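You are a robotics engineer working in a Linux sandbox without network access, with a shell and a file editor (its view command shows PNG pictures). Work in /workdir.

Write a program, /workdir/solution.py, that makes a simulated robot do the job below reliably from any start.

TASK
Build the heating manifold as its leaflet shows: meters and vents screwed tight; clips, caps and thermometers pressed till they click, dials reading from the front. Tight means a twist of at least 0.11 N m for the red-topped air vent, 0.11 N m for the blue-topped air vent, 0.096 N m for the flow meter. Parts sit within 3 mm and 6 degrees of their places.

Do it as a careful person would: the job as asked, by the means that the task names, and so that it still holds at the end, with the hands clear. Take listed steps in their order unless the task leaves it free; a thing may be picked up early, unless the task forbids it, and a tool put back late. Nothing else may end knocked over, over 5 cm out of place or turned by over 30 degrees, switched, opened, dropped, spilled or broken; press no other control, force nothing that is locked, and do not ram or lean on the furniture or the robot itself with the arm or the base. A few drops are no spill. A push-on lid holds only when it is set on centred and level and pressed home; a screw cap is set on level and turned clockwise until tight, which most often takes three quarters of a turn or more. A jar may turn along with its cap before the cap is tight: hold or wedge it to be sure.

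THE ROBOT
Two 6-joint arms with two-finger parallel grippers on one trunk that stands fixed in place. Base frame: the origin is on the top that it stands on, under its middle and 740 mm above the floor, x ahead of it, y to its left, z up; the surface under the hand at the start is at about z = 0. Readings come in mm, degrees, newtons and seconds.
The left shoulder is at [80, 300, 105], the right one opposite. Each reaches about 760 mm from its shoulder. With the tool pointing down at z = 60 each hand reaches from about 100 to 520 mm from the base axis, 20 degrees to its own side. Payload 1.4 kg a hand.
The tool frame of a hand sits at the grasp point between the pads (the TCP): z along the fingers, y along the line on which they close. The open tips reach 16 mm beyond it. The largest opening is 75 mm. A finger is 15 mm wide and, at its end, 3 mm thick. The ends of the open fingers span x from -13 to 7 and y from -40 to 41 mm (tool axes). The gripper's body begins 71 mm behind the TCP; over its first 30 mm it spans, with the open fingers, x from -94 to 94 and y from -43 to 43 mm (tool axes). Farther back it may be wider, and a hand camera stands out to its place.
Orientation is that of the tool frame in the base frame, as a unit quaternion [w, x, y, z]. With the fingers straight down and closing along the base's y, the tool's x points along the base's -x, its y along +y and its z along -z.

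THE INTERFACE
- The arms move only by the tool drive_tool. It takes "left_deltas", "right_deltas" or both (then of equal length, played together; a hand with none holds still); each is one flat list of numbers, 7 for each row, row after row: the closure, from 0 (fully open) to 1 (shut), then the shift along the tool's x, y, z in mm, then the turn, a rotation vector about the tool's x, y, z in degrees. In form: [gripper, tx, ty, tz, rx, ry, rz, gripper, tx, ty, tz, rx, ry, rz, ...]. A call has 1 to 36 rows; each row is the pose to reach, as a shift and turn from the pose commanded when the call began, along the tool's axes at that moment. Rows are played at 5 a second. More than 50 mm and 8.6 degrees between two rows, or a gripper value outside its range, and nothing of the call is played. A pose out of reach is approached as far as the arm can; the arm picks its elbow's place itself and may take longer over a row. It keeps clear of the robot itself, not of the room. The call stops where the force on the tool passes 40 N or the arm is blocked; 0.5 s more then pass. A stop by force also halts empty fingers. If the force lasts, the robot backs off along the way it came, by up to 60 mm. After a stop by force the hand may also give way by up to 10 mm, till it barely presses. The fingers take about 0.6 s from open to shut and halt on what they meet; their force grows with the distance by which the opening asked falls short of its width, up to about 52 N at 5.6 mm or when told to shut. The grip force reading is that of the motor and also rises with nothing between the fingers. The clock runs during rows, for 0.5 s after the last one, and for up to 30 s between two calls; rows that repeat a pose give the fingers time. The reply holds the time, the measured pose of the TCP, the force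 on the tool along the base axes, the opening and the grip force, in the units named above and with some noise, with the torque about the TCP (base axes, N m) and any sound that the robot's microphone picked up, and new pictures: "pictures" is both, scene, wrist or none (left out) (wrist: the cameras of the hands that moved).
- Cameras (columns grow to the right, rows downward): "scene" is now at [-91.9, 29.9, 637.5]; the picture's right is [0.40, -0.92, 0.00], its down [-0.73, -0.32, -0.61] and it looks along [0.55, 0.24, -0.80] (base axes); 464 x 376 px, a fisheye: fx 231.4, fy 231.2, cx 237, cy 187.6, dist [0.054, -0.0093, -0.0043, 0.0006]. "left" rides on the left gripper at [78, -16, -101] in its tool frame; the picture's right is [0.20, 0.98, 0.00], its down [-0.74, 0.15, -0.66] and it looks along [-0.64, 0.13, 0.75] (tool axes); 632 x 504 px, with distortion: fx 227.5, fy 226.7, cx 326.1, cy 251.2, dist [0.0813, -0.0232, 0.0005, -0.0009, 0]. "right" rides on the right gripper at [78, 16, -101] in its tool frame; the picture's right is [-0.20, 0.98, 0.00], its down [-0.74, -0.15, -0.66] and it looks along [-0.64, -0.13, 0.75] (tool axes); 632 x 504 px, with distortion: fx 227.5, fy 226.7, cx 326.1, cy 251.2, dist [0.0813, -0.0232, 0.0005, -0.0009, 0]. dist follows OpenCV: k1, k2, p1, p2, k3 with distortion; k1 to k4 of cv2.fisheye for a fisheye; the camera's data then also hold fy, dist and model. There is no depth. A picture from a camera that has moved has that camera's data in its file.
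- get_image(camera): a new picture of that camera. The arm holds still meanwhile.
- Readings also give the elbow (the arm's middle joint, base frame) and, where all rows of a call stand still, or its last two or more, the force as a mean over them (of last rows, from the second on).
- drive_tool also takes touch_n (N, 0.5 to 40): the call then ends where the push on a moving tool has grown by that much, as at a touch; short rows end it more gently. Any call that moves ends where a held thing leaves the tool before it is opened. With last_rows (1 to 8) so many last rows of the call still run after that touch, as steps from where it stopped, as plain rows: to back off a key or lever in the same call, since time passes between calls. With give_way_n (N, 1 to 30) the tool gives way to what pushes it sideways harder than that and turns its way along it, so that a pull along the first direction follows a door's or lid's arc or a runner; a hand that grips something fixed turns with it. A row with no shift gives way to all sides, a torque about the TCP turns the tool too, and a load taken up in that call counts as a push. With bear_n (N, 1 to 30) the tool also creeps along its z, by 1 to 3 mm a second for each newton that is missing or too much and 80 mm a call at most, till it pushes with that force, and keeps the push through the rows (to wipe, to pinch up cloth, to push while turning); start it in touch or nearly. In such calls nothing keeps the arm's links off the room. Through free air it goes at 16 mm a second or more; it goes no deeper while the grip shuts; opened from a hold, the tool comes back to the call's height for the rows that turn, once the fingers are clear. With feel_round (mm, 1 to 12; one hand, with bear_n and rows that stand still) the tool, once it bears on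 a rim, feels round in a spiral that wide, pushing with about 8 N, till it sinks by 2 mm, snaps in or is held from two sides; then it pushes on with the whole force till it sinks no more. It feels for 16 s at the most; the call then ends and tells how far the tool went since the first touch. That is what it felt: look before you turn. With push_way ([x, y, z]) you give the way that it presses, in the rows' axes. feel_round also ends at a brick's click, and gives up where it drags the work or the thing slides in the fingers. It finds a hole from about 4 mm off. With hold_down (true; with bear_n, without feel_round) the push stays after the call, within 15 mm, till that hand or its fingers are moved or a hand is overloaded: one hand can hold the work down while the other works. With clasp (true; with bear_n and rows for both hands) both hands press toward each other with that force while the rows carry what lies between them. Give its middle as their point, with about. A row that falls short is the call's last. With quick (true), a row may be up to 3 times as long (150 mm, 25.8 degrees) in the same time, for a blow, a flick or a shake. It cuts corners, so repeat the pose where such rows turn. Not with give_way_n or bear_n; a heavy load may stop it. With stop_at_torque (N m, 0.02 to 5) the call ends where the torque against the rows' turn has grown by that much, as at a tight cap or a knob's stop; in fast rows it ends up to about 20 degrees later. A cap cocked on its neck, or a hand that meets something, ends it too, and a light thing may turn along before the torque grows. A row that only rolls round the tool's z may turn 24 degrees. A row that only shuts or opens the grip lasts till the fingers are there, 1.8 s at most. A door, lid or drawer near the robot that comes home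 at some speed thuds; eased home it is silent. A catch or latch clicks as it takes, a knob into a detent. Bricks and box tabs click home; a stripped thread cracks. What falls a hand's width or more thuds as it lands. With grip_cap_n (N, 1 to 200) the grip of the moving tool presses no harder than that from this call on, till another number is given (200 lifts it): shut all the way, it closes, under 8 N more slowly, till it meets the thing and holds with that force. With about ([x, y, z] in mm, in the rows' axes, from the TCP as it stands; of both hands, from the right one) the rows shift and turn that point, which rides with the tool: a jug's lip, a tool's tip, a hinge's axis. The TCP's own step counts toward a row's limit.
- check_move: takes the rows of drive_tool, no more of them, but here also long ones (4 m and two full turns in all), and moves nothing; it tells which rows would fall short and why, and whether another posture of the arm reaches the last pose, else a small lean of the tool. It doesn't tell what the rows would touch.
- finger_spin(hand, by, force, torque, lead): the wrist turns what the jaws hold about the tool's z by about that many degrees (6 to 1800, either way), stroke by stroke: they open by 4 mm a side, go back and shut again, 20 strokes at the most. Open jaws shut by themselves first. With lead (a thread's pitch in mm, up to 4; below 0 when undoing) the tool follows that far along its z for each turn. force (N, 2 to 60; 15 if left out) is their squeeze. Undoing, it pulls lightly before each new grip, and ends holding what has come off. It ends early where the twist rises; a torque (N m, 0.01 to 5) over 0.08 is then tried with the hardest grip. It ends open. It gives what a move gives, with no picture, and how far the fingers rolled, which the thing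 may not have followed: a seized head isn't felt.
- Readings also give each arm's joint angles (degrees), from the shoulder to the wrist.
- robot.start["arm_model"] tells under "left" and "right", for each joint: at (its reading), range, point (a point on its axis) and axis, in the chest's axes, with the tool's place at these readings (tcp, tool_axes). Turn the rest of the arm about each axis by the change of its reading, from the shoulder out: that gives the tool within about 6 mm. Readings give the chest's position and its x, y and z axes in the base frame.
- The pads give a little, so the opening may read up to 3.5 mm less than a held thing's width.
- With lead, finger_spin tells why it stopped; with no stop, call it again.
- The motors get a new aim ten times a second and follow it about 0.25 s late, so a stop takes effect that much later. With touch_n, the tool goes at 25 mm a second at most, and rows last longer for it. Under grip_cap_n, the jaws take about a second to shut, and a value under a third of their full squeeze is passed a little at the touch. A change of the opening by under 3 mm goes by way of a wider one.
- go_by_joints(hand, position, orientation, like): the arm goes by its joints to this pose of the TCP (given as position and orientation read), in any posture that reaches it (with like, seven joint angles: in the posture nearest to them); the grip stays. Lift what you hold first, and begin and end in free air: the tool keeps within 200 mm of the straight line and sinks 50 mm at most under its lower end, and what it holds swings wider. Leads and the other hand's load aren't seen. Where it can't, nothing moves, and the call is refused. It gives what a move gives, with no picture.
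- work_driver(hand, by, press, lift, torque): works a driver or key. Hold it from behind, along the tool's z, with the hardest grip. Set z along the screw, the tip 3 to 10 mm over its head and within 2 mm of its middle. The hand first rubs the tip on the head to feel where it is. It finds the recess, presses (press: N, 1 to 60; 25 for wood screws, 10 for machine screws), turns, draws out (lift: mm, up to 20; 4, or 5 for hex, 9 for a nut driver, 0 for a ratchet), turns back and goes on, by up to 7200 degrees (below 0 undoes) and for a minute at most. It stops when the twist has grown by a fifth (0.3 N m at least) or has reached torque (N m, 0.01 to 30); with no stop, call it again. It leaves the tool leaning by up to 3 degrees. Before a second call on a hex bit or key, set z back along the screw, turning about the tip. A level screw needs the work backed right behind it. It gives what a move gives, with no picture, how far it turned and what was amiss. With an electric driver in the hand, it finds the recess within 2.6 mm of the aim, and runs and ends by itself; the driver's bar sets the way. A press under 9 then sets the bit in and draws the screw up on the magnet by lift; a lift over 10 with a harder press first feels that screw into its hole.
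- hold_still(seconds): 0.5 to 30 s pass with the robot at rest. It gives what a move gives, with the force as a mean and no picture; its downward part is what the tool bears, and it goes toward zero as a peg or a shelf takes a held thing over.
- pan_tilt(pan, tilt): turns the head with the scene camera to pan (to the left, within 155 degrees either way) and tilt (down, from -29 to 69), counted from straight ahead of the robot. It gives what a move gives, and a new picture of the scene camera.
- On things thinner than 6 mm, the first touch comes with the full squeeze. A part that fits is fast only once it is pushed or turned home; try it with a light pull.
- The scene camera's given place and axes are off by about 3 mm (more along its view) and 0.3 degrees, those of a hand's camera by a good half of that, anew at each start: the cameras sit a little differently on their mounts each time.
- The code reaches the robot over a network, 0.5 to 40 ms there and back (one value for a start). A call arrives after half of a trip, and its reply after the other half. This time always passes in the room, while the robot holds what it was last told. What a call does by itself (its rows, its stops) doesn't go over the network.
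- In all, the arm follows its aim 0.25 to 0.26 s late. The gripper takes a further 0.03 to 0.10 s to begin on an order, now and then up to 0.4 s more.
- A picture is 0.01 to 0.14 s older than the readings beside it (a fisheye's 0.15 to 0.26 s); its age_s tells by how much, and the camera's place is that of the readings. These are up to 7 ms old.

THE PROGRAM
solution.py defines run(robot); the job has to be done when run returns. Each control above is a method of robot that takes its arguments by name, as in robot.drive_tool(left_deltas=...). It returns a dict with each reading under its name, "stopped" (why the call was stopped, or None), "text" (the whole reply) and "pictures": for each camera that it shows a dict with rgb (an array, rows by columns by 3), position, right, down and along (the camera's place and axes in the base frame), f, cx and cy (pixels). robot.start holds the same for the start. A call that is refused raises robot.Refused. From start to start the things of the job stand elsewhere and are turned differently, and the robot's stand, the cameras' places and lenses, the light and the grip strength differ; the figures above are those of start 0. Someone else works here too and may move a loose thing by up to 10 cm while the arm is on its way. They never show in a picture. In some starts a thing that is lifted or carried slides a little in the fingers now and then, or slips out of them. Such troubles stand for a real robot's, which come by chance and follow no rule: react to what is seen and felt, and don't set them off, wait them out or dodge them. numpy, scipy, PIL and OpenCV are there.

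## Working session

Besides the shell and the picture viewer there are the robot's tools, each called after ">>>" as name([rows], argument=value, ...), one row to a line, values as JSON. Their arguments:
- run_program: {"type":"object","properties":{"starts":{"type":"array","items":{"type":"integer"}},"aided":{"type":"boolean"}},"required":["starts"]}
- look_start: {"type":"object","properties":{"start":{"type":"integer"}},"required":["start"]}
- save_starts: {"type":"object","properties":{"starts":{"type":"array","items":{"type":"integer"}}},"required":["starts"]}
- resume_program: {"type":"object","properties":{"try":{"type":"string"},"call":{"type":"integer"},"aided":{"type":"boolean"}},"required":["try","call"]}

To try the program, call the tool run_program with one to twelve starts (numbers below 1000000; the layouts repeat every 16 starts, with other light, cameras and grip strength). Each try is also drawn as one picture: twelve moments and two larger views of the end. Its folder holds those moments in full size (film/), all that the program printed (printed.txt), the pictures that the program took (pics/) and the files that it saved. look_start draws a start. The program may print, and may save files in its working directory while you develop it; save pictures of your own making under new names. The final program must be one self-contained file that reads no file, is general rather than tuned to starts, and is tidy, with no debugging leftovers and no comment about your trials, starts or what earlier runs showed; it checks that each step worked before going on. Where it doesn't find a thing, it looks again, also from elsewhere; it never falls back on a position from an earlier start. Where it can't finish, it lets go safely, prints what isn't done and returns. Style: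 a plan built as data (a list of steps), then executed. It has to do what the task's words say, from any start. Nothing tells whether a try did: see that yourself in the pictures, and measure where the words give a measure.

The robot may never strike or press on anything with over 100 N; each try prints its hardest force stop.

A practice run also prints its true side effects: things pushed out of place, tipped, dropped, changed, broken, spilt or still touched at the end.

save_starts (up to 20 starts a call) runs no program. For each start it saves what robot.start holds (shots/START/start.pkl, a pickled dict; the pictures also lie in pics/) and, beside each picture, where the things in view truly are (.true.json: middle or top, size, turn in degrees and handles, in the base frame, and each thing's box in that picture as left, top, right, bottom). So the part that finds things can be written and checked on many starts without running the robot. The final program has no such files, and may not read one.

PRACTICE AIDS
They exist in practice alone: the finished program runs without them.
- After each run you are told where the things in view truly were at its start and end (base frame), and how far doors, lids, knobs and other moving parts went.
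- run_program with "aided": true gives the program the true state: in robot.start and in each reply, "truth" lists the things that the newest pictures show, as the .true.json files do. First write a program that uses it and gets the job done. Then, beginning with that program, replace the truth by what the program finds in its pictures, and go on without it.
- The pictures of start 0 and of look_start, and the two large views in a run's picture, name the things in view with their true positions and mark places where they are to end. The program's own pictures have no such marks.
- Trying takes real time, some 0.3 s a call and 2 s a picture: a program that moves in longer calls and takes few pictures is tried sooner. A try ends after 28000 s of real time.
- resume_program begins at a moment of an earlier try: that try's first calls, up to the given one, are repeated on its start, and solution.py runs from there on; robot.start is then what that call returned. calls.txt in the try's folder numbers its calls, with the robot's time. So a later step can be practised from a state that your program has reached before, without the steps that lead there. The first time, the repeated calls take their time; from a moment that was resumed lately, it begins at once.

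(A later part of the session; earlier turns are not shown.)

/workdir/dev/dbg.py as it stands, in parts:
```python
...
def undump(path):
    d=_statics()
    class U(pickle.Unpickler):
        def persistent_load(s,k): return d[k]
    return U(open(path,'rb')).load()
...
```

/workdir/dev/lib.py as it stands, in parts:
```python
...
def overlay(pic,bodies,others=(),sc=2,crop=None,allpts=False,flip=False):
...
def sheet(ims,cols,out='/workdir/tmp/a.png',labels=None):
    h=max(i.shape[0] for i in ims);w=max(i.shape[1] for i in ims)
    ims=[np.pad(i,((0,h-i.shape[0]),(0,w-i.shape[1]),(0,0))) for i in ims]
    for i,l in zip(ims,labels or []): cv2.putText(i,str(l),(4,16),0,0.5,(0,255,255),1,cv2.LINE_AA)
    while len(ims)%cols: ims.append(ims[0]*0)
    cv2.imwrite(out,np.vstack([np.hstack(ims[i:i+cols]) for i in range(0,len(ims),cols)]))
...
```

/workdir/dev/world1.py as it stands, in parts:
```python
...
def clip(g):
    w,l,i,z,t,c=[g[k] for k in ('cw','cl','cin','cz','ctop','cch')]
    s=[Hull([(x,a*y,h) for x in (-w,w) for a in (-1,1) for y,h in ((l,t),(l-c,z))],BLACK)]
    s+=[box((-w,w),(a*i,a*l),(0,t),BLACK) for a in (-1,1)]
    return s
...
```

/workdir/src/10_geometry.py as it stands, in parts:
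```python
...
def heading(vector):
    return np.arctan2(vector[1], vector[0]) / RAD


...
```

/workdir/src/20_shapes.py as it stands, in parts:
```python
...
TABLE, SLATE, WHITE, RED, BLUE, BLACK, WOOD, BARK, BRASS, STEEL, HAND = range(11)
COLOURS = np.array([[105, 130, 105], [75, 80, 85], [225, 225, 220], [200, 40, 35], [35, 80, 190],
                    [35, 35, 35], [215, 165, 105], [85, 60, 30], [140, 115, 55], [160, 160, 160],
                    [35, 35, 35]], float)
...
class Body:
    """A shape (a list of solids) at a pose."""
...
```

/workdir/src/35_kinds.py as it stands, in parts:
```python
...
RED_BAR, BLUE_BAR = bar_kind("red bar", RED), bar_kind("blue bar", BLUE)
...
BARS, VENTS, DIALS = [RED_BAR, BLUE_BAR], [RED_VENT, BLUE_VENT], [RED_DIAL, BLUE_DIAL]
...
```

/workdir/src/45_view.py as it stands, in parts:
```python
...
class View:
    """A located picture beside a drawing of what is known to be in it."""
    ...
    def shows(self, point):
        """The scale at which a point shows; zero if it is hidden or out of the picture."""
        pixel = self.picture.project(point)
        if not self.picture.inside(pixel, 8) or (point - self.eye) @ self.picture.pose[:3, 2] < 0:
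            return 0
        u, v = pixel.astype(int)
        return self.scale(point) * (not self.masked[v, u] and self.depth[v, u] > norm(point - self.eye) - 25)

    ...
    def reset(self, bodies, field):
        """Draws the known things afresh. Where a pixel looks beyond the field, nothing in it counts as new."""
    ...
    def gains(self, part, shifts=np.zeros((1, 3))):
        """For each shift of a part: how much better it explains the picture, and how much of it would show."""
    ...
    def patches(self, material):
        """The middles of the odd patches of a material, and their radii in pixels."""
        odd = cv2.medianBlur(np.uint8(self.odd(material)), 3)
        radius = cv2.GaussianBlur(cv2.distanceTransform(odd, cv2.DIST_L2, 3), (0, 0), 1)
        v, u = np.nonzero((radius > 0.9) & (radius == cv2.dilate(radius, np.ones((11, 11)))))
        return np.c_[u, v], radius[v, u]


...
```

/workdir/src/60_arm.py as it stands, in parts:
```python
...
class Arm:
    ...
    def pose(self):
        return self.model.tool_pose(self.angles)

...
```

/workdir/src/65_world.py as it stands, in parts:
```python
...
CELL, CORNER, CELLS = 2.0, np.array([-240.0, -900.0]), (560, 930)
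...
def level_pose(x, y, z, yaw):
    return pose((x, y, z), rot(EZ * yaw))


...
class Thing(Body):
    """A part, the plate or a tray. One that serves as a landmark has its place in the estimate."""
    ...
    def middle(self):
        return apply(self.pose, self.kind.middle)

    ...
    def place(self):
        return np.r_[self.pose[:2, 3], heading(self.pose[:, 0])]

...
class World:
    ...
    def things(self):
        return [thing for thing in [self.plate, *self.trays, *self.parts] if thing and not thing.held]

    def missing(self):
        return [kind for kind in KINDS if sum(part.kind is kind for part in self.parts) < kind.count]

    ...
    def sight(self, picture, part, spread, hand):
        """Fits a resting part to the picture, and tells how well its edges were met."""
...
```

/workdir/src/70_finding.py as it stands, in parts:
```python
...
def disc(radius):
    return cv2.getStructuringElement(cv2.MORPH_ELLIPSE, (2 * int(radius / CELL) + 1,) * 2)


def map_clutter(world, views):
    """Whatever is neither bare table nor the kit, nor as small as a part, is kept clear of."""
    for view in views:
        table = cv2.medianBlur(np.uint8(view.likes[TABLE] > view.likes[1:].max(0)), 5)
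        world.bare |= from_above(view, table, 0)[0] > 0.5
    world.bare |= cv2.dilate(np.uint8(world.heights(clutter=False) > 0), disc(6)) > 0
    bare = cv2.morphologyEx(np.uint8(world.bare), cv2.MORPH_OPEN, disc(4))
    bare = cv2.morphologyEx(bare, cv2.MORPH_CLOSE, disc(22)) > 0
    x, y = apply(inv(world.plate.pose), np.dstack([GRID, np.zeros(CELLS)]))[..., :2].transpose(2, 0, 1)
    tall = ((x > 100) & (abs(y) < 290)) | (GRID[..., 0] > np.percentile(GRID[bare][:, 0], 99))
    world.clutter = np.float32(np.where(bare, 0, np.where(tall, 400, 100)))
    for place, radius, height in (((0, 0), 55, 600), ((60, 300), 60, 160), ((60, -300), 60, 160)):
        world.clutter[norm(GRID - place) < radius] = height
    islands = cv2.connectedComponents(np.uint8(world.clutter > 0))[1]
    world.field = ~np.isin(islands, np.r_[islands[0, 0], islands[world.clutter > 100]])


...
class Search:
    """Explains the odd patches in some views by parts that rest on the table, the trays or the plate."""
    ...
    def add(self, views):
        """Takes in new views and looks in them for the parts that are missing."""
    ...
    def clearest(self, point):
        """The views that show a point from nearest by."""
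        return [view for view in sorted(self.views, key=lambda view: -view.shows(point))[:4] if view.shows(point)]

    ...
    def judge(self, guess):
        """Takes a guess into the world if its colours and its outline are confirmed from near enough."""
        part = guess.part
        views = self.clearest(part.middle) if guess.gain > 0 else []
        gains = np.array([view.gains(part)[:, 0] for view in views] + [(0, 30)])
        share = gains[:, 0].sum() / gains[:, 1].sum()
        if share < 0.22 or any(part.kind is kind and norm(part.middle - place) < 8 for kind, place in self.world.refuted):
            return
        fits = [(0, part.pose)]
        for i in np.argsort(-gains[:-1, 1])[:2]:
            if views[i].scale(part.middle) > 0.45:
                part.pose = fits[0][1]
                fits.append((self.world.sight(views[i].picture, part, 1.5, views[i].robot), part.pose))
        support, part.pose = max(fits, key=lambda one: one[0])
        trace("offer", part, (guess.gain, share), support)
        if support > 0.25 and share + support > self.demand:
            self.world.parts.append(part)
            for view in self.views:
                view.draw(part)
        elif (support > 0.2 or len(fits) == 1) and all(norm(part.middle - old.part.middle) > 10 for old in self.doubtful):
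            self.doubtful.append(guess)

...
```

```bash
cd /workdir; cat dev/old80.py; cat dev/exlib.py; cat dev/dbg.py dev/aid.py dev/ex13.py dev/mk.sh
```

```text
# ---------------------------------------------------------------------------
# Looking, fetching and carrying
# ---------------------------------------------------------------------------


class Trouble(Exception):
    """A step did not go as planned."""


def aligned(frame, goal, kind):
    """Of the poses in which a part is at the goal, the one nearest to its present pose."""
    if kind.round:
        return pose(goal[:3, 3], swing(frame[:3, 2], goal[:3, 2]) @ frame[:3, :3])
    return min(goal @ kind.turns, key=lambda option: norm(twist_to(frame, option)[3:]))


class Handler:
    """Two arms that take turns, and the cameras."""

    def __init__(self, robot):
        self.robot, self.world = robot, World()
        self.arms = [Arm(robot, side, self.world.estimate) for side in ("left", "right")]
        self.head = Head(self.world.estimate)

    def look(self, arm):
        arm.model.unsettle()
        picture = arm.picture()
        self.world.locate(picture, arm, self.in_view_of(arm))
        return picture

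    def in_view_of(self, arm):
        if arm.held:
            arm.held.pose = arm.pose @ arm.in_hand
        return arm.bodies() + [arm.held] * bool(arm.held)

    def sight(self, arm, picture, part, spread):
        """Fits a resting part to the picture, and tells how well its edges were met."""
        others = [thing for thing in self.world.things if thing is not part] + self.in_view_of(arm)
        turning = 0 if part.kind.round and part.upright else spread * 40 / part.kind.radius
        return fit(picture, [part], others, None, [PLANAR * [spread, spread, turning]])[2][0]

    def gauge(self, arm, picture, slide):
        """Fits the held part to the picture, and tells how well its edges were met."""
        part, tool = arm.held, arm.pose
        part.pose = tool @ arm.in_hand
        shifts = np.vstack([tool[:3, :3] * [slide, 0.3, slide], np.zeros((3, 3))])
        turning = screws(apply(tool, EZ * 8), tool[:3, :3].T, part.pose[:3, 3]) * [0.6, 2 * slide, 0.6]
        support = fit(picture, [part], self.world.things + arm.bodies(), None, [np.c_[shifts, turning]])[2][0]
        arm.in_hand = inv(tool) @ part.pose
        return support

    def travel(self, arm, goal, then=None):
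        """Takes the hand through free air to a pose, and then straight on to another."""
        arm.model.unsettle()
        path = arm.paced(free_way(arm, self.world.room(), arm.model.angles_for(goal)))
        if not (arm.follow(path) if then is None else arm.arrive(path + arm.line(then, 15, goal))):
            raise Trouble("the arm was stopped on its way")

    def park(self, arm):
        goal = pose((130, 550 * arm.sign, 200), rot(EZ * 75 * arm.sign) @ rot(-EY * 20) @ DOWN)
        if norm(twist_to(arm.pose, goal)[:3]) > 30:
            self.travel(arm, goal)

    def call_up(self, arm):
        for other in self.arms:
            if other is not arm:
                self.park(other)

    def pick(self, part, transfer):
        arm, grip = transfer.arm, transfer.grip
        relative = inv(part.pose) @ transfer.start
        self.call_up(arm)
        arm.opening = grip.width + PLAY
        hover = withdrawn(arm, transfer.start, LIFT)
        self.travel(arm, hover, hover)
        before = part.pose
        picture = self.look(arm)
        support = self.sight(arm, picture, part, 3)
        snap("hover", picture, [part], self.world.things + arm.bodies())
        trace("hover", support, twist_to(before, part.pose))
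        tool = part.pose @ relative
        arm.come_down(tool, LIFT, 2)
        before = part.pose
        picture = self.look(arm)
        support = self.sight(arm, picture, part, 1.5)
        snap("down", picture, [part], self.world.things + arm.bodies())
        tool = part.pose @ relative
        trace("down", support, twist_to(before, part.pose), twist_to(arm.pose, tool))
        arm.open_to(0)
        trace("shut", arm.width, twist_to(arm.pose, tool))
        arm.held, part.held, arm.in_hand = part, True, inv(arm.pose) @ part.pose
        arm.in_hand[1, 3] -= apply(arm.in_hand, grip.point)[1]
        arm.model.load = part.kind.load
        tool = arm.pose
        up = raised(tool, LIFT + 20 * part.kind.load)
        arm.follow(arm.line(up, 6) + arm.line(withdrawn(arm, up, 0), 20, up), 0)
        trace("lifted", arm.width, twist_to(arm.pose, withdrawn(arm, up, 0)))

    def holding_pose(self, arm, goal):
        """The tool's pose at which the held part is at the goal."""
        return aligned(arm.pose @ arm.in_hand, goal, arm.held.kind) @ inv(arm.in_hand)

    def bring(self, transfer, goal, entry):
        """Brings the held part to just above where it enters its place; goal() tells that place."""
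        arm, grip, part = transfer.arm, transfer.grip, transfer.arm.held
        costs, tools = grip_costs(arm, self.world.room(), part.kind, goal(), entry + 10)
        tool = tools[part.kind.grips.index(grip)]
        self.travel(arm, withdrawn(arm, tool, entry + 10), raised(tool, entry + 10))
        before = arm.in_hand
        picture = self.look(arm)
        support = self.gauge(arm, picture, 2)
        snap("gauge", picture, [part], self.world.things + arm.bodies())
        tool = raised(self.holding_pose(arm, goal()), entry + 2.5)
        trace("gauge", support, twist_to(before, arm.in_hand), twist_to(arm.pose, tool))
        arm.come_down(tool, 6, 0.7)

    def push(self, arm, goal, forces):
        """Lowers the held part to the goal and pushes it down with these forces in turn."""
        tool = self.holding_pose(arm, goal)
        path = arm.line(tool, 4)
        aims = arm.led(path)
        aims += [aims[-1] + arm.pushing(path[-1], goal[:3, 3], -EZ * force) for force in forces]
        return arm.send(aims)

    def ease(self, arm):
        arm.send([(arm.aim + arm.angles) / 2, arm.angles])

    def release(self, arm, opening, rise):
        part = arm.held
        part.pose = arm.pose @ arm.in_hand
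        arm.open_to(opening)
        arm.held, part.held, arm.model.load = None, False, 0
        tool = arm.pose
        arm.follow(arm.line(raised(tool, rise), 10) + arm.line(withdrawn(arm, tool, rise), 20, raised(tool, rise)))
def true_of(name,near):
    c=[t for t in getattr(TAP[0],'last_truth',[]) if name.split()[-1] in t['name']]
    return min(c,key=lambda t:norm(np.array(t['centre'])-near)) if c else None
def begin(robot):
    TAP[0]=Tap(robot);H=Handler(TAP[0]);W=H.world;true_world(W,survey_truth(start_number()))
    for a in H.arms: H.park(a)
    P=W.plate.pose[:2,3]
    for A in H.arms[::-1]:
        s=A.sign;H.call_up(A)
        for (dx,dy),roll,tilt,z in (((20,330*s),-50*s,15,165),((-30,250*s),60*s,5,140),((0,100*s),-80*s,10,140),((-20,20*s),0,35,150),((20,0),80*s,15,130)):
            p=np.r_[P+[dx,dy],z]
            for t in range(tilt,70,2):
                T=pose(p,rot(EZ*heading(p-A.kin.base))@rot(-EY*t)@rot(EZ*roll)@DOWN)
                if A.model.reach(T)[1]>5:
                    H.travel(A,T);b=A.pose;H.look(A);trace('view',twist_to(b,A.pose),A.aim-A.angles,A.model.sense);break
    return H
def fetch(H,kind,goal,entry):
    W=H.world
    p=min([p for p in W.parts if p.kind is kind and not p.fitted],key=lambda p:norm(p.middle-goal()[:3,3]))
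    T=choose_transfer(H.arms,W.room([p]),p,goal(),entry+10,{});trace('==',kind.name,T.arm.side,T.grip.tilt,T.cost,T.final)
    H.pick(p,T);H.bring(T,goal,entry);return p,T
def ramp(H,arm,goal,forces):
    H.push(arm,goal,[0]);base=arm.aim;q=arm.angles
    for f in forces:
        ok=arm.send([base+arm.pushing(q,goal[:3,3],-EZ*f)]*3)
        P=arm.pose@arm.in_hand
        trace('push',f,twist_to(aligned(P,goal,arm.held.kind),P),np.array(arm.reply[arm.side+'_wrist_force']),arm.width)
        if not ok: break
def finish(H,p,T,rise=16):
    arm=T.arm;H.ease(arm);snap('in',H.look(arm),H.in_view_of(arm)[3:],arm.bodies()+H.world.things)
    H.release(arm,T.grip.width+PLAY,rise);p.fitted=True
    pic=H.look(arm);b=p.pose
    sup=fit(pic,[p],[t for t in H.world.things if t is not p]+arm.bodies(),None,[np.diag([2,2,3,1,1,1.])])[2]
    trace('after',sup[0],twist_to(b,p.pose),p.pose[:3,3],true_of(p.kind.name,p.middle));snap('after',pic,[p],H.world.things+arm.bodies())

def resume(robot,path):
    TAP[0]=Tap(robot,int(path.split('_')[-1][:-4]));return undump(path)
def turning(arm,room,kind,frame,grips):
    best=None
    for g in grips:
        tools=frame@kind.turns@g.frame;c=station_costs(arm,room,tools,g.width+PLAY,8)
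        for i in range(24):
            for n in range(3,9):
                cc=c[(i-np.arange(n+1))%24].max()+g.cost+60/n
                if best is None or cc<best[0]: best=(cc,g,tools[i],n*15)
    return best
import pickle, os, sys, time, io, glob
np.set_printoptions(suppress=True,precision=2,linewidth=200)
class Tap:
    def __init__(s,r,n=0):
        s.r=r;s.start=r.start;s.Refused=r.Refused;s.n=n;s.log=[];s.truth={};s.t=0;s.pics=0
        s.see(r.start)
    def see(s,r):
        if 'time' in r: s.t=r['time']
        if r.get('truth'): s.last_truth=r['truth']
    def __getattr__(s,name):
        f=getattr(s.r,name)
        def call(**k):
            r=f(**k);s.n+=1;s.see(r)
            s.log.append((s.n,name,k,{a:b for a,b in r.items() if a!='pictures'}))
            extra=[l for l in r['text'].split('\n') if l and not any(l.startswith(p) for p in ('time','left_','right_','chest','head pan','left joints','right joints','truth','stop'))]
            if (extra or r['stopped']) and name not in('get_image','pan_tilt'): trace('  #',(r['stopped'] or '').replace('; the commanded pose is now the measured one','')[:110],' / '.join(extra)[:160])
            return r
        return call
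TAP=[None];TR=open('trace.txt','w')
def trace(*a):
    def f(x):
        if isinstance(x,(float,np.floating)): return '%.2f'%x
        if isinstance(x,np.ndarray): return '['+' '.join('%.1f'%v for v in x.ravel())+']'
        return str(x)
    print(TAP[0].n if TAP[0] else '',*map(f,a),file=TR,flush=True)
_G=globals()
def _statics():
    d={}
    for k in KINDS:
        d['k'+k.name]=k;d['s'+k.name]=k.shape
        for i,g in enumerate(k.grips): d['g%s%d'%(k.name,i)]=g
    for n,v in list(_G.items()):
        if isinstance(v,type) and v.__module__==Thing.__module__: d['c'+n]=v
    d['plate']=PLATE_SHAPE;d['robot']=TAP[0]
    for s in (-1,1): d['f%d'%s]=FINGER_SHAPES[s]
    d['palm']=PALM_SHAPE
    return d
def _blank(c): return c.__new__(c)
def dump(o,path):
    ids={id(v):k for k,v in _statics().items() if v is not None};ids[id(_blank)]='blank'
    class P(pickle.Pickler):
        def persistent_id(s,x): return ids.get(id(x))
    P(open(path,'wb')).dump(o)
def undump(path):
    d=_statics()
    class U(pickle.Unpickler):
        def persistent_load(s,k): return d[k]
    return U(open(path,'rb')).load()
def checkpoint(H):
    dump(H,'state_%d.pkl'%TAP[0].n);trace('checkpoint')
def save_log():
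    pickle.dump(TAP[0].log,open('log.pkl','wb'))
def snap(name,pic,bodies,others=()):
    os.makedirs('snaps',exist_ok=True)
    import copy
    p=copy.copy(pic);p.smooth=None
    dump((p,[(b.shape,b.pose,b.held) for b in bodies],[(b.shape,b.pose,b.held) for b in others]),'snaps/%04d_%s.pkl'%(TAP[0].n,name))
def survey_truth(start):
    d=glob.glob('/workdir/runs/00[89]_start%d'%(start%16))[0];L=pickle.load(open(d+'/log.pkl','rb'));st=pickle.load(open(d+'/start.pkl','rb'))
    U=[]
    for r in [st]+L:
        for t in r.get('truth',[]):
            if not any(u['name']==t['name'] and norm(np.array(u['centre'])-t['centre'])<9 for u in U): U.append(t)
    return U
def start_number(): return int(os.getcwd().split('start')[-1])
def keep_views(search):
    if os.environ.get('NOKEEP'): return
    os.makedirs('views',exist_ok=True)
    import copy
    out=[]
    for v in search.views:
        p=copy.copy(v.picture);p.smooth=None;out.append((p,[(b.shape,b.pose,b.held) for b in v.robot]))
    W=search.world
    dump((out,W),'views/%04d.pkl'%TAP[0].n)
_trace=trace
def trace(*a):
    if a and a[0]=='offer':
        if a[3]>.2: _trace('   offer',a[1].kind.name,a[1].middle.round(),'' if a[1].upright else 'lying',a[2][1],a[3])
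    else: _trace(*a)
TRUE_KINDS={'red-ended manifold bar':RED_BAR,'blue-ended manifold bar':BLUE_BAR,'valve insert':INSERT,'bar clip':CLIP,'flow meter':METER,'valve cap':CAP,'red-topped air vent':RED_VENT,'blue-topped air vent':BLUE_VENT}
LY=[]
def true_world(W,U):
    m=np.array([t['centre'] for t in U if t['name']=='flow meter']);px,py=m[0,0]-65,m[:,1].max()+217
    bb=[t for t in U if 'manifold' in t['name'] and 40<t['centre'][2]<44][-1];LT=level_pose(*bb['centre'][:2],0,bb['yaw'])@pose((1.4,-80 if 'red' in bb['name'] else 0,0))
    W.plate=Thing(PLATE_SHAPE,level_pose(px,py,0,0));W.mark(W.plate,[.01]*3)
    W.trays=[Thing(tray_shape(300,230,BAR_HOLES),LT,holes=BAR_HOLES),Thing(tray_shape(280,250,PART_HOLES),level_pose(px+30,py-310,0,0),holes=PART_HOLES)]
    for t in W.trays: W.mark(t,[3,3,1])
    for k,x in ((RED_DIAL,50),(BLUE_DIAL,-50)): W.parts.append(Thing(k.shape,LT@level_pose(x,-78,5,-90),k))
    for t in U:
        k=TRUE_KINDS.get(t['name'])
        if not k: continue
        if t.get('tilt'):
            T=level_pose(*t['centre'][:2],0,t['yaw'])@k.rests[1];LY.append(t)
        else:
            T=level_pose(*t['centre'][:2],t['foot_top_z'][0],t['yaw'])
            if 'manifold' in t['name']: T=T@pose((1.4,0,0))
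        W.parts.append(Thing(k.shape,T,k))
    X,Y=np.meshgrid(*[np.arange(n)*CELL+c for n,c in zip(CELLS,CORNER)],indexing='ij')
    C=W.clutter
    C[(X>px+185)&(Y>py-210)&(Y<py+222)]=400;C[X>715]=400;C[(X>320)&(Y<py-485)]=100
    C[np.hypot(X,Y)<45]=600
    for s in (-1,1): C[np.hypot(X-60,Y-300*s)<60]=160
def run(robot):
    TAP[0]=Tap(robot);H=Scout(TAP[0]);W=H.world;t=time.process_time()
    H.survey();T=World();true_world(T,survey_truth(start_number()));G=W.plate.pose@inv(T.plate.pose)
    trace('done',TAP[0].t,time.process_time()-t,[k.name for k in W.missing()])
    for q in T.parts:
        q.pose=G@q.pose;c=[p for p in W.parts if p.kind is q.kind]
        p=min(c,key=lambda p:norm(p.middle-q.middle)) if c else None
        if not p or norm(p.middle-q.middle)>4 or p.upright!=q.upright or (p.upright and not p.kind.round and norm(twist_to(aligned(p.pose,q.pose,p.kind),p.pose)[3:])>4):
            trace('WRONG',q.kind.name,q.middle,q.upright,p and p.middle,p and p.upright,p and twist_to(p.pose,q.pose)[5])
    import resource;trace('mem',resource.getrusage(0).ru_maxrss//1024)
def aligned(frame, goal, kind):
    return min(goal @ kind.turns, key=lambda option: norm(twist_to(frame, option)[3:]))
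#!/bin/bash
cd /workdir; cat src/*.py "$@" > solution.py; python -c "import ast;ast.parse(open('solution.py').read())"
```

```bash
cd /workdir; cat runs/017_start17/trace.txt | cut -c1-160; cat dev/ex11.py dev/ex12.py
```

```text
22    offer blue bar [361.0 332.0 42.0]  0.66 0.45
22    offer red thermometer [412.0 255.0 21.0]  0.74 0.78
22    offer red vent [153.0 566.0 14.0] lying 0.71 0.25
22    offer flow meter [403.0 -309.0 38.0]  0.62 0.74
22    offer flow meter [402.0 -184.0 38.0]  0.59 0.70
22    offer flow meter [402.0 -247.0 38.0]  0.63 0.69
22    offer red vent [166.0 540.0 29.0]  0.52 0.29
22    offer valve cap [469.0 -184.0 32.0]  0.90 0.93
22    offer valve cap [489.0 -314.0 32.0]  0.84 0.94
22    offer valve cap [469.0 -246.0 32.0]  0.63 0.93
22    offer blue thermometer [313.0 255.0 22.0]  0.82 0.79
22    offer blue vent [554.0 -244.0 29.0]  0.79 0.53
22    offer clip [266.0 -185.0 42.0]  0.82 0.83
22    offer clip [275.0 -234.0 42.0]  0.79 0.94
22    offer clip [267.0 -310.0 42.0]  0.63 0.84
22    offer clip [268.0 -372.0 42.0]  0.59 0.88
22    offer red vent [427.0 556.0 14.0] lying 0.83 0.23
22    offer red vent [152.0 570.0 14.0] lying 0.72 0.28
22    offer valve insert [197.0 -40.0 14.0]  0.85 0.67
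22    offer valve insert [158.0 -339.0 14.0]  0.91 0.66
22    offer valve insert [152.0 -221.0 14.0]  0.67 0.56
22 hunt ['red bar'] left [364.5 473.6 173.8] 0
24 hunt ['red bar'] left [419.1 172.4 148.7] 0
26 hunt ['red bar'] left [314.0 -38.9 163.2] 0
28 hunt ['red bar'] right [616.6 -333.0 179.5] 0
31 hunt ['red bar'] right [230.9 -356.5 140.7] 0
33 hunt ['red bar'] left [556.6 314.8 142.3] 0
36 hunt ['red bar'] left [163.4 477.8 162.9] 0
38 hunt ['red bar'] right [202.6 -462.7 143.1] 0
41 hunt ['red bar'] right [317.9 -136.9 154.3] 0
43 hunt ['red bar'] right [213.6 -722.1 184.4] 0
46 hunt ['red bar'] left [359.6 348.4 160.6] 0
49 hunt ['red bar'] left [245.8 550.4 203.0] 0
51 hunt ['red bar'] right [616.6 -333.0 179.5] 0
54 hunt ['red bar'] right [388.7 109.3 166.1] 0
56 done 173.60 37.48 ['red bar']
56 WRONG red bar [286.3 533.2 37.0] True None None None
56 WRONG red vent [281.2 -463.0 13.9] False [151.8 570.0 13.9] False 150.28
56 mem 500
def screw(H,p,cap):
    W=H.world;goal=lambda:pose(p.pose[:3,3])
    c,g,tool,span,arm=min([(*turning(a,W.room([p]),p.kind,goal(),p.kind.grips[:29]),a) for a in H.arms],key=lambda t:t[0]);trace('turning',arm.side,c,g.tilt,span)
    H.call_up(arm);arm.opening=g.width+PLAY
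    H.travel(arm,withdrawn(arm,tool,16),withdrawn(arm,tool,16));H.look(arm);arm.come_down(tool,16,1.5)
    about=lambda a:pose(goal()[:3,3])@about_z(-a)@pose(-goal()[:3,3])
    tot=0;tight=0
    while tot<1900 and tight<3:
        arm.opening=0;arm.send([arm.aim]*2,grip_cap_n=200 if tight else cap)
        path=[arm.model.angles_for(about(b)@tool) for b in np.arange(7.5,span+1,7.5)]
        ok=arm.follow(path,0,stop_at_torque=0.2 if tight<2 else 3);r=arm.reply
        tot+=span;tight+=not ok or tight>=2
        trace(' turn',tot,ok,twist_to(tool,arm.pose),np.array(r[arm.side+'_wrist_force']),np.array(r[arm.side+'_torque'])*100,arm.width,(true_of(p.kind.name,p.middle) or {}).get('yaw'))
        b=-twist_to(tool,arm.pose)[5]
        arm.open_to(g.width+PLAY)
        arm.follow([arm.model.angles_for(about(b)@tool) for b in np.linspace(b,0,int(b/8)+2)],0)
    pic=H.look(arm);sup=fit(pic,[p],[t for t in W.things if t is not p]+arm.bodies(),None,[np.diag([1,1,3,1,1,1.])])[2]
    trace('seen',sup[0],p.pose[:3,3],true_of(p.kind.name,p.middle))
    snap('screwed',pic,[p],W.things+arm.bodies())
    arm.follow(arm.line(raised(tool,16))+arm.line(withdrawn(arm,tool,16),20,raised(tool,16)));checkpoint(H)
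def run(robot):
    H=begin(robot);W=H.world;checkpoint(H)
    try:
        bars={}
        for k,x in ((RED_BAR,48),(BLUE_BAR,-48)):
            goal=lambda:W.plate.pose@level_pose(x,0,12,-90)
            p,T=fetch(H,k,goal,11);ramp(H,T.arm,goal(),[10]);finish(H,p,T)
            p.pose=level_pose(*p.pose[:2,3],12,heading(p.pose[:,0]));W.mark(p,[1,1,.5]);bars[k]=p;checkpoint(H)
        goal=lambda:bars[BLUE_BAR].pose@pose((0,0,54.7))
        p,T=fetch(H,INSERT,goal,11.3);ramp(H,T.arm,goal(),[2,6,12]);finish(H,p,T);checkpoint(H)
        goal=lambda:bars[BLUE_BAR].pose@pose((0,0,57))
        p,T=fetch(H,CAP,goal,27);ramp(H,T.arm,goal(),[2,5,9,14,20]);finish(H,p,T);checkpoint(H)
        goal=lambda:bars[BLUE_BAR].pose@pose((-121,0,53))
        p,T=fetch(H,BLUE_DIAL,goal,21);ramp(H,T.arm,goal(),[2,5,9,14,20]);finish(H,p,T);checkpoint(H)
        goal=lambda:bars[BLUE_BAR].pose@pose((121,0,56))
        p,T=fetch(H,BLUE_VENT,goal,5);ramp(H,T.arm,goal(),[2,5]);finish(H,p,T);checkpoint(H)
        screw(H,p,27)
    finally: save_log()
def run(robot):
    TAP[0]=Tap(robot);H=Handler(TAP[0]);W=H.world;true_world(W,survey_truth(start_number()))
    for a in H.arms: H.park(a)
    A=H.arms[0];out=[]
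    H.travel(A,pose((400,300,170),rot(-EY*20)@DOWN))
    origin=A.kin.forward(A.aim)[0]
    def ask(frames):
        steps=inv(origin)@np.array(frames)
        d=[float(x) for s in steps for x in (0,*s[:3,3],*rotvec(s[:3,:3]))]
        try: r=robot.check_move(left_deltas=d);return r['text']
        except robot.Refused as e: return 'REFUSED '+str(e)
    for az in (0,-70,-101):
      for z in (20,60,110):
        for tilt in (-30,0,20,45,70):
            for roll in ((0,-50,50,-95,95) if az==0 else (0,-90,90)):
                fr=[pose(A.kin.base+rot(EZ*az)@[r,0,z],rot(EZ*az)@rot(-EY*tilt)@rot(EZ*roll)@DOWN) for r in (np.arange(420,95,-10) if az!=-101 else np.arange(110,420,10))]
                if az==-101:
                    fr=[pose((x,0,z),rot(EZ*heading(np.array([x,0,0])-A.kin.base))@rot(-EY*tilt)@rot(EZ*roll)@DOWN) for x in np.arange(350,25,-10)]
                out.append((az,z,tilt,roll,fr,ask(fr)))
    pickle.dump((out,robot.start['arm_model'],robot.start['chest position']),open('cm.pkl','wb'))
```

```bash
cd /workdir; cat dev/lib.py dev/snapv.py dev/sv2.py; ls runs/017_start17 runs/017_start17/views
```

```text
import glob,pickle,sys,time,json,os
for _f in sorted(glob.glob('/workdir/src/*.py')):
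    exec(compile(open(_f).read(),_f,'exec'))
np.set_printoptions(suppress=True,precision=2,linewidth=170)
def pic_of(r):
    return Picture(list(r['pictures'].values())[0])
def overlay(pic,bodies,others=(),sc=2,crop=None,allpts=False,flip=False):
    im=cv2.resize(pic.rgb[:,:,::-1].copy(),None,fx=sc,fy=sc,interpolation=cv2.INTER_CUBIC)
    if bodies:
        e=Edges(pic,bodies,others)
        if len(e.points):
            e.search(3,2);t,_=e.match(np.zeros(len(e.points)),0.8)
            for p,n,ok in zip(e.pixels,e.normals,t>0.3):
                a=(p+.5)*sc-.5;d=n[::-1]*[1,-1]*(1.0 if sc<3 else 2)
                cv2.line(im,tuple(((a-d)*16).astype(int)),tuple(((a+d)*16).astype(int)),(0,255,0) if ok else (255,0,255),1,cv2.LINE_AA,4)
    if crop is not None:
        x0,y0,x1,y1=[int(v*sc) for v in crop]
        im=cv2.copyMakeBorder(im,600,600,600,600,0)[y0+600:y1+600,x0+600:x1+600]
    return im[::-1,::-1].copy() if flip else im.copy()
def sheet(ims,cols,out='/workdir/tmp/a.png',labels=None):
    h=max(i.shape[0] for i in ims);w=max(i.shape[1] for i in ims)
    ims=[np.pad(i,((0,h-i.shape[0]),(0,w-i.shape[1]),(0,0))) for i in ims]
    for i,l in zip(ims,labels or []): cv2.putText(i,str(l),(4,16),0,0.5,(0,255,255),1,cv2.LINE_AA)
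    while len(ims)%cols: ims.append(ims[0]*0)
    cv2.imwrite(out,np.vstack([np.hstack(ims[i:i+cols]) for i in range(0,len(ims),cols)]))
def rect(p,F,xs,ys,plane,sc=5,gamma=1,lines=()):
    X,Y=np.meshgrid(np.arange(xs[0],xs[1],1/sc),np.arange(ys[1],ys[0],-1/sc))
    pts=plane(X,Y);px=p.project(apply(F,pts.reshape(-1,3))).reshape(X.shape+(2,)).astype(np.float32)
    im=cv2.remap((255*(p.rgb[:,:,::-1]/255.)**gamma).astype(np.uint8),px,None,cv2.INTER_CUBIC)
    for x in range(int(np.ceil(xs[0]/10))*10,xs[1],10):
        u=int((x-xs[0])*sc);cv2.line(im,(u,0),(u,im.shape[0] if x==0 else 8),(255,0,255),1);cv2.putText(im,str(x),(u+2,16),0,.33,(255,0,0),1)
        for y in range(int(np.ceil(ys[0]/10))*10,ys[1],10): cv2.circle(im,(u,int((ys[1]-y)*sc)),1,(0,0,255),-1)
    for y in range(int(np.ceil(ys[0]/10))*10,ys[1],10):
        v=int((ys[1]-y)*sc);cv2.line(im,(0,v),(im.shape[1] if y==0 else 10,v),(255,0,255),1);cv2.putText(im,str(y),(12,v+4),0,.33,(255,0,0),1)
    return im
from lib import *
os.chdir('/workdir/tmp');exec(open('/workdir/dev/dbg.py').read());os.chdir('/workdir')
def loadsnap(f):
    p,B,O=undump(f);p.smooth=cv2.GaussianBlur(p.rgb.astype(np.float32),(0,0),0.6)
    return p,[Body(*b) for b in B],[Body(*b) for b in O]
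def tile(f,size=330,raw=False):
    p,B,O=loadsnap(f);px=np.clip(p.project(B[0].edges(p.pose[:3,3])[0]),0,p.size);c=(px.min(0)+px.max(0))/2;h=max(np.ptp(px,axis=0).max()/2+18,45)
    sc=size/2/h
    im=overlay(p,[] if raw else B,O,sc,(c[0]-h,c[1]-h,c[0]+h,c[1]+h),flip=True)
    return cv2.resize(im,(size,size))
if __name__=='__main__':
    fs=[f for a in sys.argv[1:] for f in sorted(glob.glob(a))]
    sheet([tile(f) for f in fs],4,labels=[os.path.basename(f)[:-4] for f in fs])
from sv import *
import lib
def match(p,T):
    c=[t for t in T.parts if t.kind is p.kind] or T.parts
    t=min(c,key=lambda t:norm(t.middle-p.middle));return t
def run1(s,verbose):
    t0=time.time();H,scenes,views,T=survey(s);W=H.world;map_clutter(W,scenes+views);t1=time.time()
    G=W.plate.pose@inv(T.plate.pose)
    for t in T.parts: t.pose=G@t.pose
    log=[]
    def tr(n,p,m,sup):
        t=match(p,T);log.append((p,m,sup,norm(t.middle-p.middle)))
    lib.trace=tr
    Search(W,views+scenes[1:]).run();t2=time.time()
    out=[]
    for p,m,sup,d in log:
        t=match(p,T);ang=angle_between(t.pose[:3,2],p.pose[:3,2]) if p.kind.round or 'therm' in p.kind.name else norm(twist_to(aligned(p.pose,t.pose,p.kind),p.pose)[3:])
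        acc=p in W.parts;good=d<5 and ang<8
        if (verbose and acc) or acc!=good or (acc and (m[1]<.4 or sup<.5)): out.append('   %s %s %s gain %d share %.2f sup %.2f err %.1f ang %.0f %s'%('ACC' if acc else 'rej',p.kind.name,p.middle.round(),m[0],m[1],sup,d,ang,'' if good else 'BAD true %s'%t.middle.round()))
    miss=[(t.kind.name,t.middle.round()) for t in T.parts if not any(p.kind is t.kind and norm(p.middle-t.middle)<8 for p in W.parts)]
    print(s,'time %d %d'%(t1-t0,t2-t1),'found',len(W.parts),'true',len(T.parts),'missed',*miss);print('\n'.join(out[:22]),'| rejected',len(log)-len(W.parts),'max sup %.2f'%max([l[2] for l in log if l[0] not in W.parts]+[0]),flush=True)
    return H,scenes,views,T
if __name__=='__main__':
    for s in map(int,sys.argv[1:]): run1(s,len(sys.argv)==2)
runs/017_start17:
calls.txt
film
film.png
pics
printed.txt
solution.py
trace.txt
views

runs/017_start17/views:
0056.pkl
```

```bash
cd /workdir; cat > dev/vw.py <<'E'
from snapv import *
def loadviews(f):
    out,W=undump(f);V=[]
    for p,R in out:
        p.smooth=cv2.GaussianBlur(p.rgb.astype(np.float32),(0,0),0.6);V.append(View(p,[Body(*b) for b in R]))
    return V,W
if __name__=='__main__':
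    out,W=undump(sys.argv[1]);idx=[int(a) for a in sys.argv[2:]];ims=[]
    for i in idx:
        p,R=out[i];p.smooth=cv2.GaussianBlur(p.rgb.astype(np.float32),(0,0),0.6)
        ims.append(overlay(p,W.parts,W.things[:3]+[Body(*b) for b in R],1,flip=not p.fisheye))
    sheet(ims,2,labels=idx)
E
export OMP_NUM_THREADS=1 OPENBLAS_NUM_THREADS=1; cd dev; python vw.py ../runs/017_start17/views/0056.pkl 0 6 7 11 2>&1 | tail -3
```

```text
          ~~~~~~^^^^^^^^^^^^^
  File "<string>", line 48, in undump
FileNotFoundError: [Errno 2] No such file or directory: '../runs/017_start17/views/0056.pkl'
```

```bash
cd /workdir; export OMP_NUM_THREADS=1 OPENBLAS_NUM_THREADS=1; python dev/vw.py runs/017_start17/views/0056.pkl 0 6 7 11 2>&1 | tail -3
```

```text
(no output)
```

View /workdir/tmp/a.png

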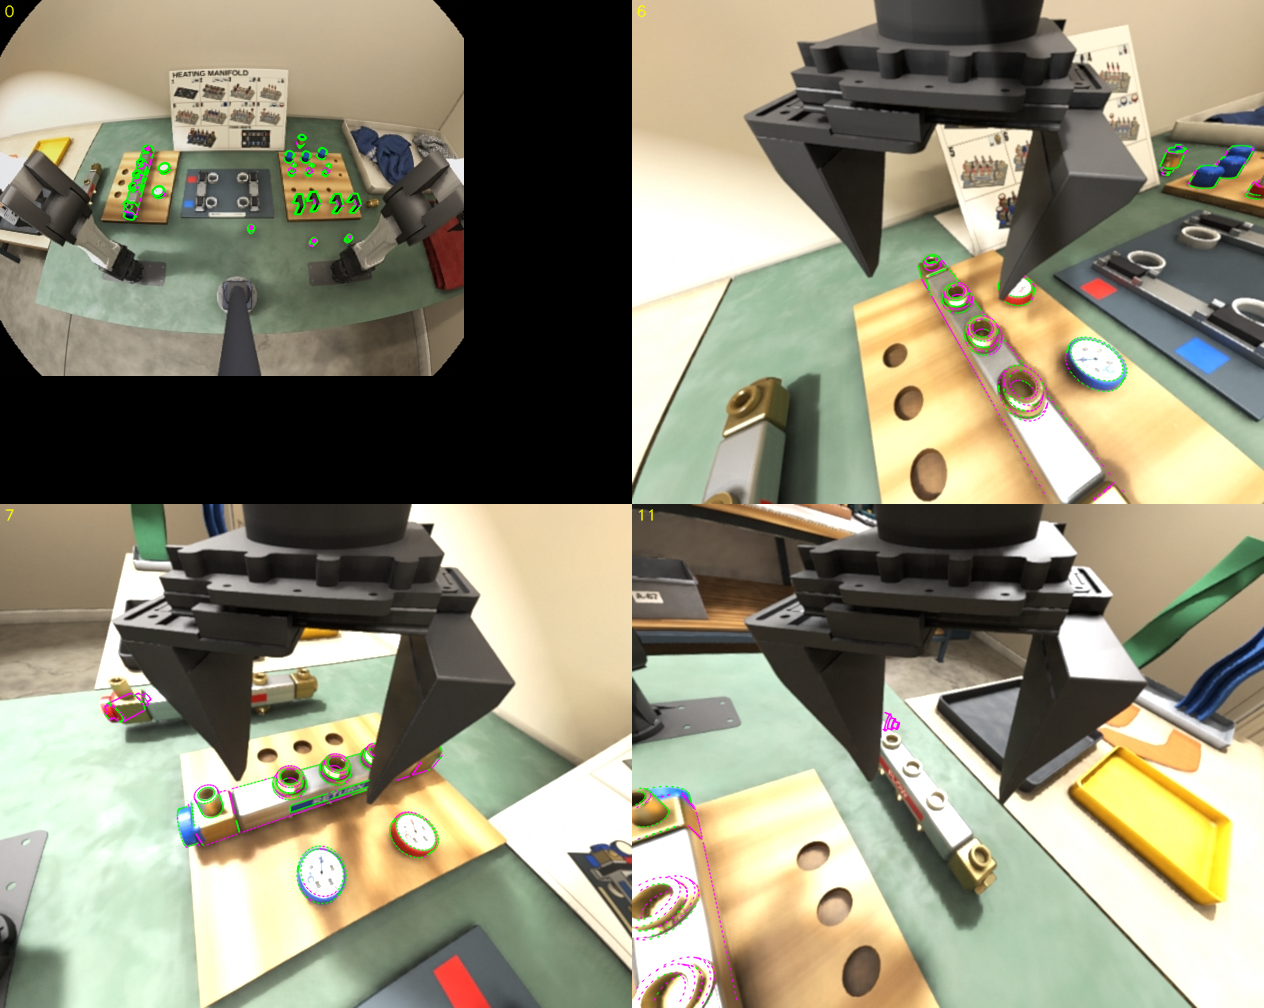

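```bash
cd /workdir; export OMP_NUM_THREADS=1 OPENBLAS_NUM_THREADS=1; cat > dev/d1.py <<'E'
from vw import *
V,W=loadviews('runs/017_start17/views/0056.pkl')
W.parts=[];W.bare[:]=False
ims=[]
def show():
    im=np.zeros(CELLS+(3,),np.uint8);im[...,1]=W.bare*120;im[...,2]=np.clip(W.clutter,0,255);im[...,0]=W.field*120
    return im[::-1,::-1][100:500].copy()
map_clutter(W,V[:1]);ims.append(show())
map_clutter(W,V[:11]);ims.append(show())
sheet(ims,1)
E
python dev/d1.py
```

```text
(no output)
```

View /workdir/tmp/a.png

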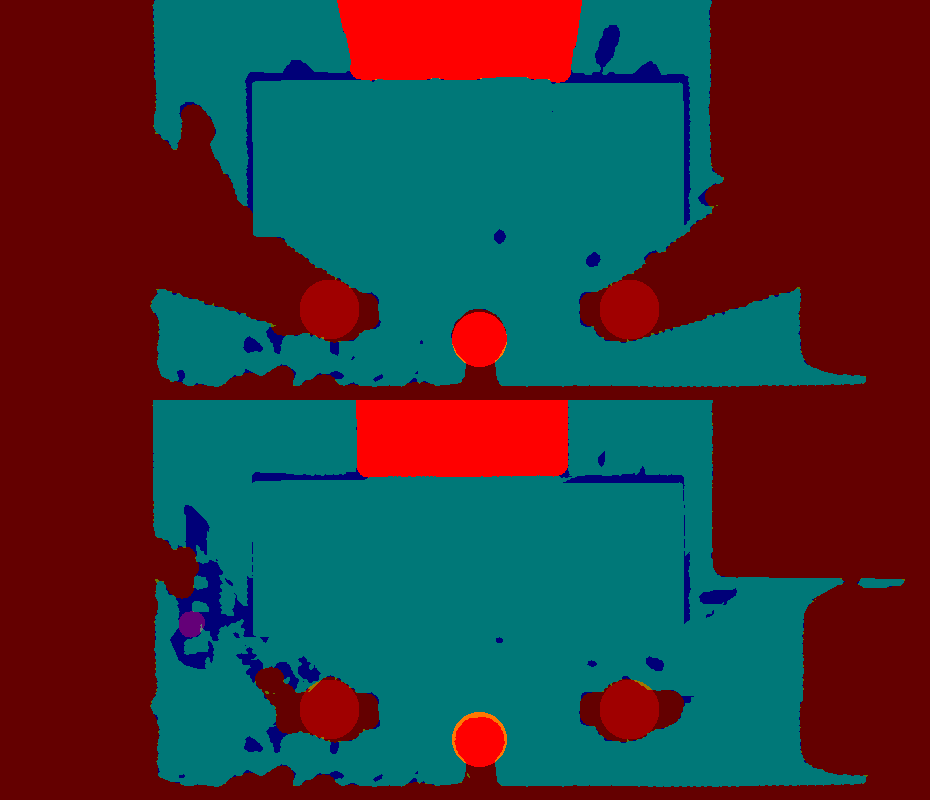

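```bash
cd /workdir; export OMP_NUM_THREADS=1 OPENBLAS_NUM_THREADS=1; python - <<'E'
import re
p='src/70_finding.py';s=open(p).read()
s=s.replace("""    islands = cv2.connectedComponents(np.uint8(world.clutter > 0))[1]
    world.field = ~np.isin(islands, np.r_[islands[0, 0], islands[world.clutter > 100]])
""","""    islands = cv2.connectedComponents(cv2.morphologyEx(np.uint8(world.clutter > 0), cv2.MORPH_OPEN, disc(50)))[1]
    world.field = ~np.isin(islands, islands[0, 0]) & (world.clutter <= 100)
""")
s=s.replace("if support > 0.25 and share + support > self.demand:","if support > 0.38 * self.demand and share + support > self.demand:")
open(p,'w').write(s)
E
cat > dev/d2.py <<'E'
from vw import *
import lib
def redo(f,n0=11,verbose=True):
    V,W=loadviews(f);old=W.parts;W.parts=[];W.bare[:]=False
    def tr(*a):
        if a[0]=='offer' and a[3]>.2 and verbose and (a[3]<.55 or a[2][1]<.5): print('   offer',a[1].kind.name,a[1].middle.round(),'' if a[1].upright else 'lying','%.2f %.2f'%(a[2][1],a[3]))
    lib.trace=tr
    S=Search(W)
    for i,views in enumerate([V[:n0]]+[[v] for v in V[n0:]]):
        map_clutter(W,views);S.demand=max(1-.03*i,.7);S.add(views);print(i,[k.name for k in W.missing()])
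        if not W.missing(): break
    return V,W,S
if __name__=='__main__':
    V,W,S=redo(sys.argv[1])
    for p in W.parts:
        if p.kind in BARS+VENTS: print(p.kind.name,p.middle.round())
E
time python dev/d2.py runs/017_start17/views/0056.pkl
```

```text
   offer blue bar [361. 332.  42.]  0.66 0.45
   offer red vent [153. 566.  14.] lying 0.71 0.25
   offer red vent [386. 554.  14.] lying 0.74 0.22
   offer red vent [167. 538.  29.]  0.53 0.27
   offer blue vent [ 554. -244.   29.]  0.79 0.53
   offer red vent [427. 556.  14.] lying 0.83 0.23
   offer red vent [152. 570.  14.] lying 0.72 0.28
   offer red vent [389. 556.  14.] lying 0.84 0.22
   offer red vent [156. 570.  14.] lying 0.71 0.24
0 ['red bar']
1 ['red bar']
2 ['red bar']
3 ['red bar']
4 ['red bar']
5 ['red bar']
6 ['red bar']
   offer red bar [286. 532.  37.]  0.30 0.55
7 []
blue bar [361. 332.  42.]
blue vent [ 554. -244.   29.]
red vent [ 282. -464.   14.]
red bar [286. 532.  37.]
real	0m27.372s
user	0m26.819s
sys	0m0.368s
```

```bash
cd /workdir; export OMP_NUM_THREADS=1 OPENBLAS_NUM_THREADS=1; cat > dev/d3.py <<'E'
from d2 import *
V,W=loadviews('runs/017_start17/views/0056.pkl');W.parts=[];W.bare[:]=False
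lib.trace=lambda *a:None
oj=Search.judge
def j(s,g):
    if g.part and g.part.kind is RED_BAR:
        vs=s.clearest(g.part.middle);print('bar',g.part.middle.round(),round(heading(g.part.pose[:,0])),g.level,round(g.gain),[(s.views.index(v),v.gains(g.part)[:,0].round()) for v in vs])
    oj(s,g)
Search.judge=j
S=Search(W);map_clutter(W,V[:11]);S.add(V[:11])
T=Thing(RED_BAR.shape,level_pose(286,532,0,0),RED_BAR)
for v in V[11:12]: map_clutter(W,[v]);S.add([v])
E
time python dev/d3.py | cut -c1-220 | head -20
```

```text
bar [313. 346.  54.] 120 17.0 -10224 [(6, array([-5297., 12801.])), (7, array([-3931., 11060.])), (9, array([  235., 10561.])), (3, array([ 721., 1070.]))]
bar [330. 369.  54.] 120 17.0 -8718 [(6, array([-6361., 12804.])), (7, array([-789., 9618.])), (9, array([-512., 9435.])), (0, array([-1665.,  3516.]))]
bar [233. 374.  54.] -69 17.0 -3141 [(7, array([ 1736., 13030.])), (0, array([-1303.,  2731.])), (5, array([-1392.,  2725.]))]
bar [ 402. -304.   42.] -83 5.0 -21497 [(1, array([-13855.,  16724.])), (2, array([-6212.,  9697.])), (0, array([-2451.,  3453.])), (10, array([-2501.,  3453.]))]
bar [219. 234.  54.] -164 17.0 -12205 [(7, array([-2098., 14865.])), (8, array([-10332.,  10650.])), (3, array([-1039.,  5121.])), (0, array([-2695.,  3402.]))]
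bar [263. 346.  54.] 167 17.0 5009 [(7, array([ 3938., 15951.])), (9, array([ 1705., 10670.])), (3, array([1282., 2245.])), (0, array([-189., 3127.]))]
bar [253. 338.  54.] -102 17.0 1658 [(7, array([ 4798., 13187.])), (3, array([-917., 3474.])), (0, array([-2164.,  3192.])), (5, array([-2268.,  3196.]))]
bar [238. 352.  54.] -90 17.0 3318 [(7, array([ 8193., 15208.])), (0, array([-2064.,  2997.])), (5, array([-2167.,  3004.]))]
bar [497. -81.  37.] 65 0 -37265 [(3, array([-12079.,  16996.])), (9, array([-12180.,  19916.])), (2, array([-10488.,  16578.])), (4, array([-3799.,  6282.]))]
bar [248. 339.  54.] -95 17.0 5675 [(7, array([ 6702., 14035.])), (3, array([-992., 2775.])), (0, array([-2235.,  3205.])), (5, array([-2334.,  3198.]))]
bar [513. 336.  37.] 39 0 -4247 [(6, array([-3345.,  6162.])), (0, array([-1193.,  2121.])), (5, array([-1190.,  2125.]))]
bar [168. 514.  37.] 173 0 -1294 [(7, array([ 3656., 11893.])), (10, array([-1744.,  2734.]))]
bar [259. 338.  54.] -106 17.0 -1009 [(7, array([ 3796., 13051.])), (9, array([ -289., 14638.])), (3, array([-845., 3656.])), (0, array([-2132.,  3259.]))]
bar [229. 425.  54.] -47 17.0 2315 [(7, array([  155., 10652.]))]
bar [242. 424.  54.] -148 17.0 1496 [(7, array([ 1142., 15649.])), (0, array([-810., 1461.])), (5, array([-758., 1461.]))]
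bar [246. 337.  54.] -93 17.0 5729 [(7, array([ 6538., 13668.])), (3, array([-1106.,  2663.])), (0, array([-2230.,  3229.])), (5, array([-2324.,  3226.]))]
bar [171. 524.  37.] 169 0 3162 [(7, array([ 4330., 11549.])), (10, array([-1474.,  2757.]))]
real	0m26.015s
user	0m25.375s
sys	0m0.363s
```

```bash
cd /workdir; export OMP_NUM_THREADS=1 OPENBLAS_NUM_THREADS=1; cat > dev/d4.py <<'E'
from d2 import *
V,W,S=redo('runs/017_start17/views/0056.pkl',verbose=False)
B=[p for p in W.parts if p.kind is RED_BAR][0];W.parts.remove(B);print(B.place())
ims=[]
for i,v in enumerate(S.views):
    v.reset(W.things, cv2.erode(np.uint8(W.field), disc(4)) > 0)
    g=v.gains(B)[:,0]
    if g[1]>500:
        P=B.pose;sup=W.sight(v.picture,B,1.5,v.robot);B.pose=P
        print(i,g.round(),round(v.shows(B.middle),2),round(sup,2),[(tuple(p),round(float(r),1)) for p,r in zip(*v.patches(RED))][:0])
        if i in(7,11,17,5):
            im=np.uint8(COLOURS[v.likes.argmax(0)][...,::-1]);im[v.masked]=0;ims.append(cv2.resize(im[::-1,::-1],None,fx=.7,fy=.7))
sheet(ims,2)
E
time python dev/d4.py | cut -c1-220 | tail -12
```

```text
6 ['red bar']
7 []
[286.99 532.16  -0.79]
0 [ 790. 1079.] 0.0 0.63 []
1 [  20. 1701.] 0 0.55 []
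5 [ 875. 1079.] 0.0 0.63 []
6 [5980. 9414.] 0 0.51 []
7 [3294. 6900.] 0.0 0.5 []
9 [ 2197. 12545.] 0.39 0.68 []
10 [ 793. 1216.] 0.0 0.61 []
11 [   9. 8400.] 0.78 0.49 []
17 [6705. 8580.] 0.74 0.54 []
real	0m31.633s
user	0m30.900s
sys	0m0.504s
```

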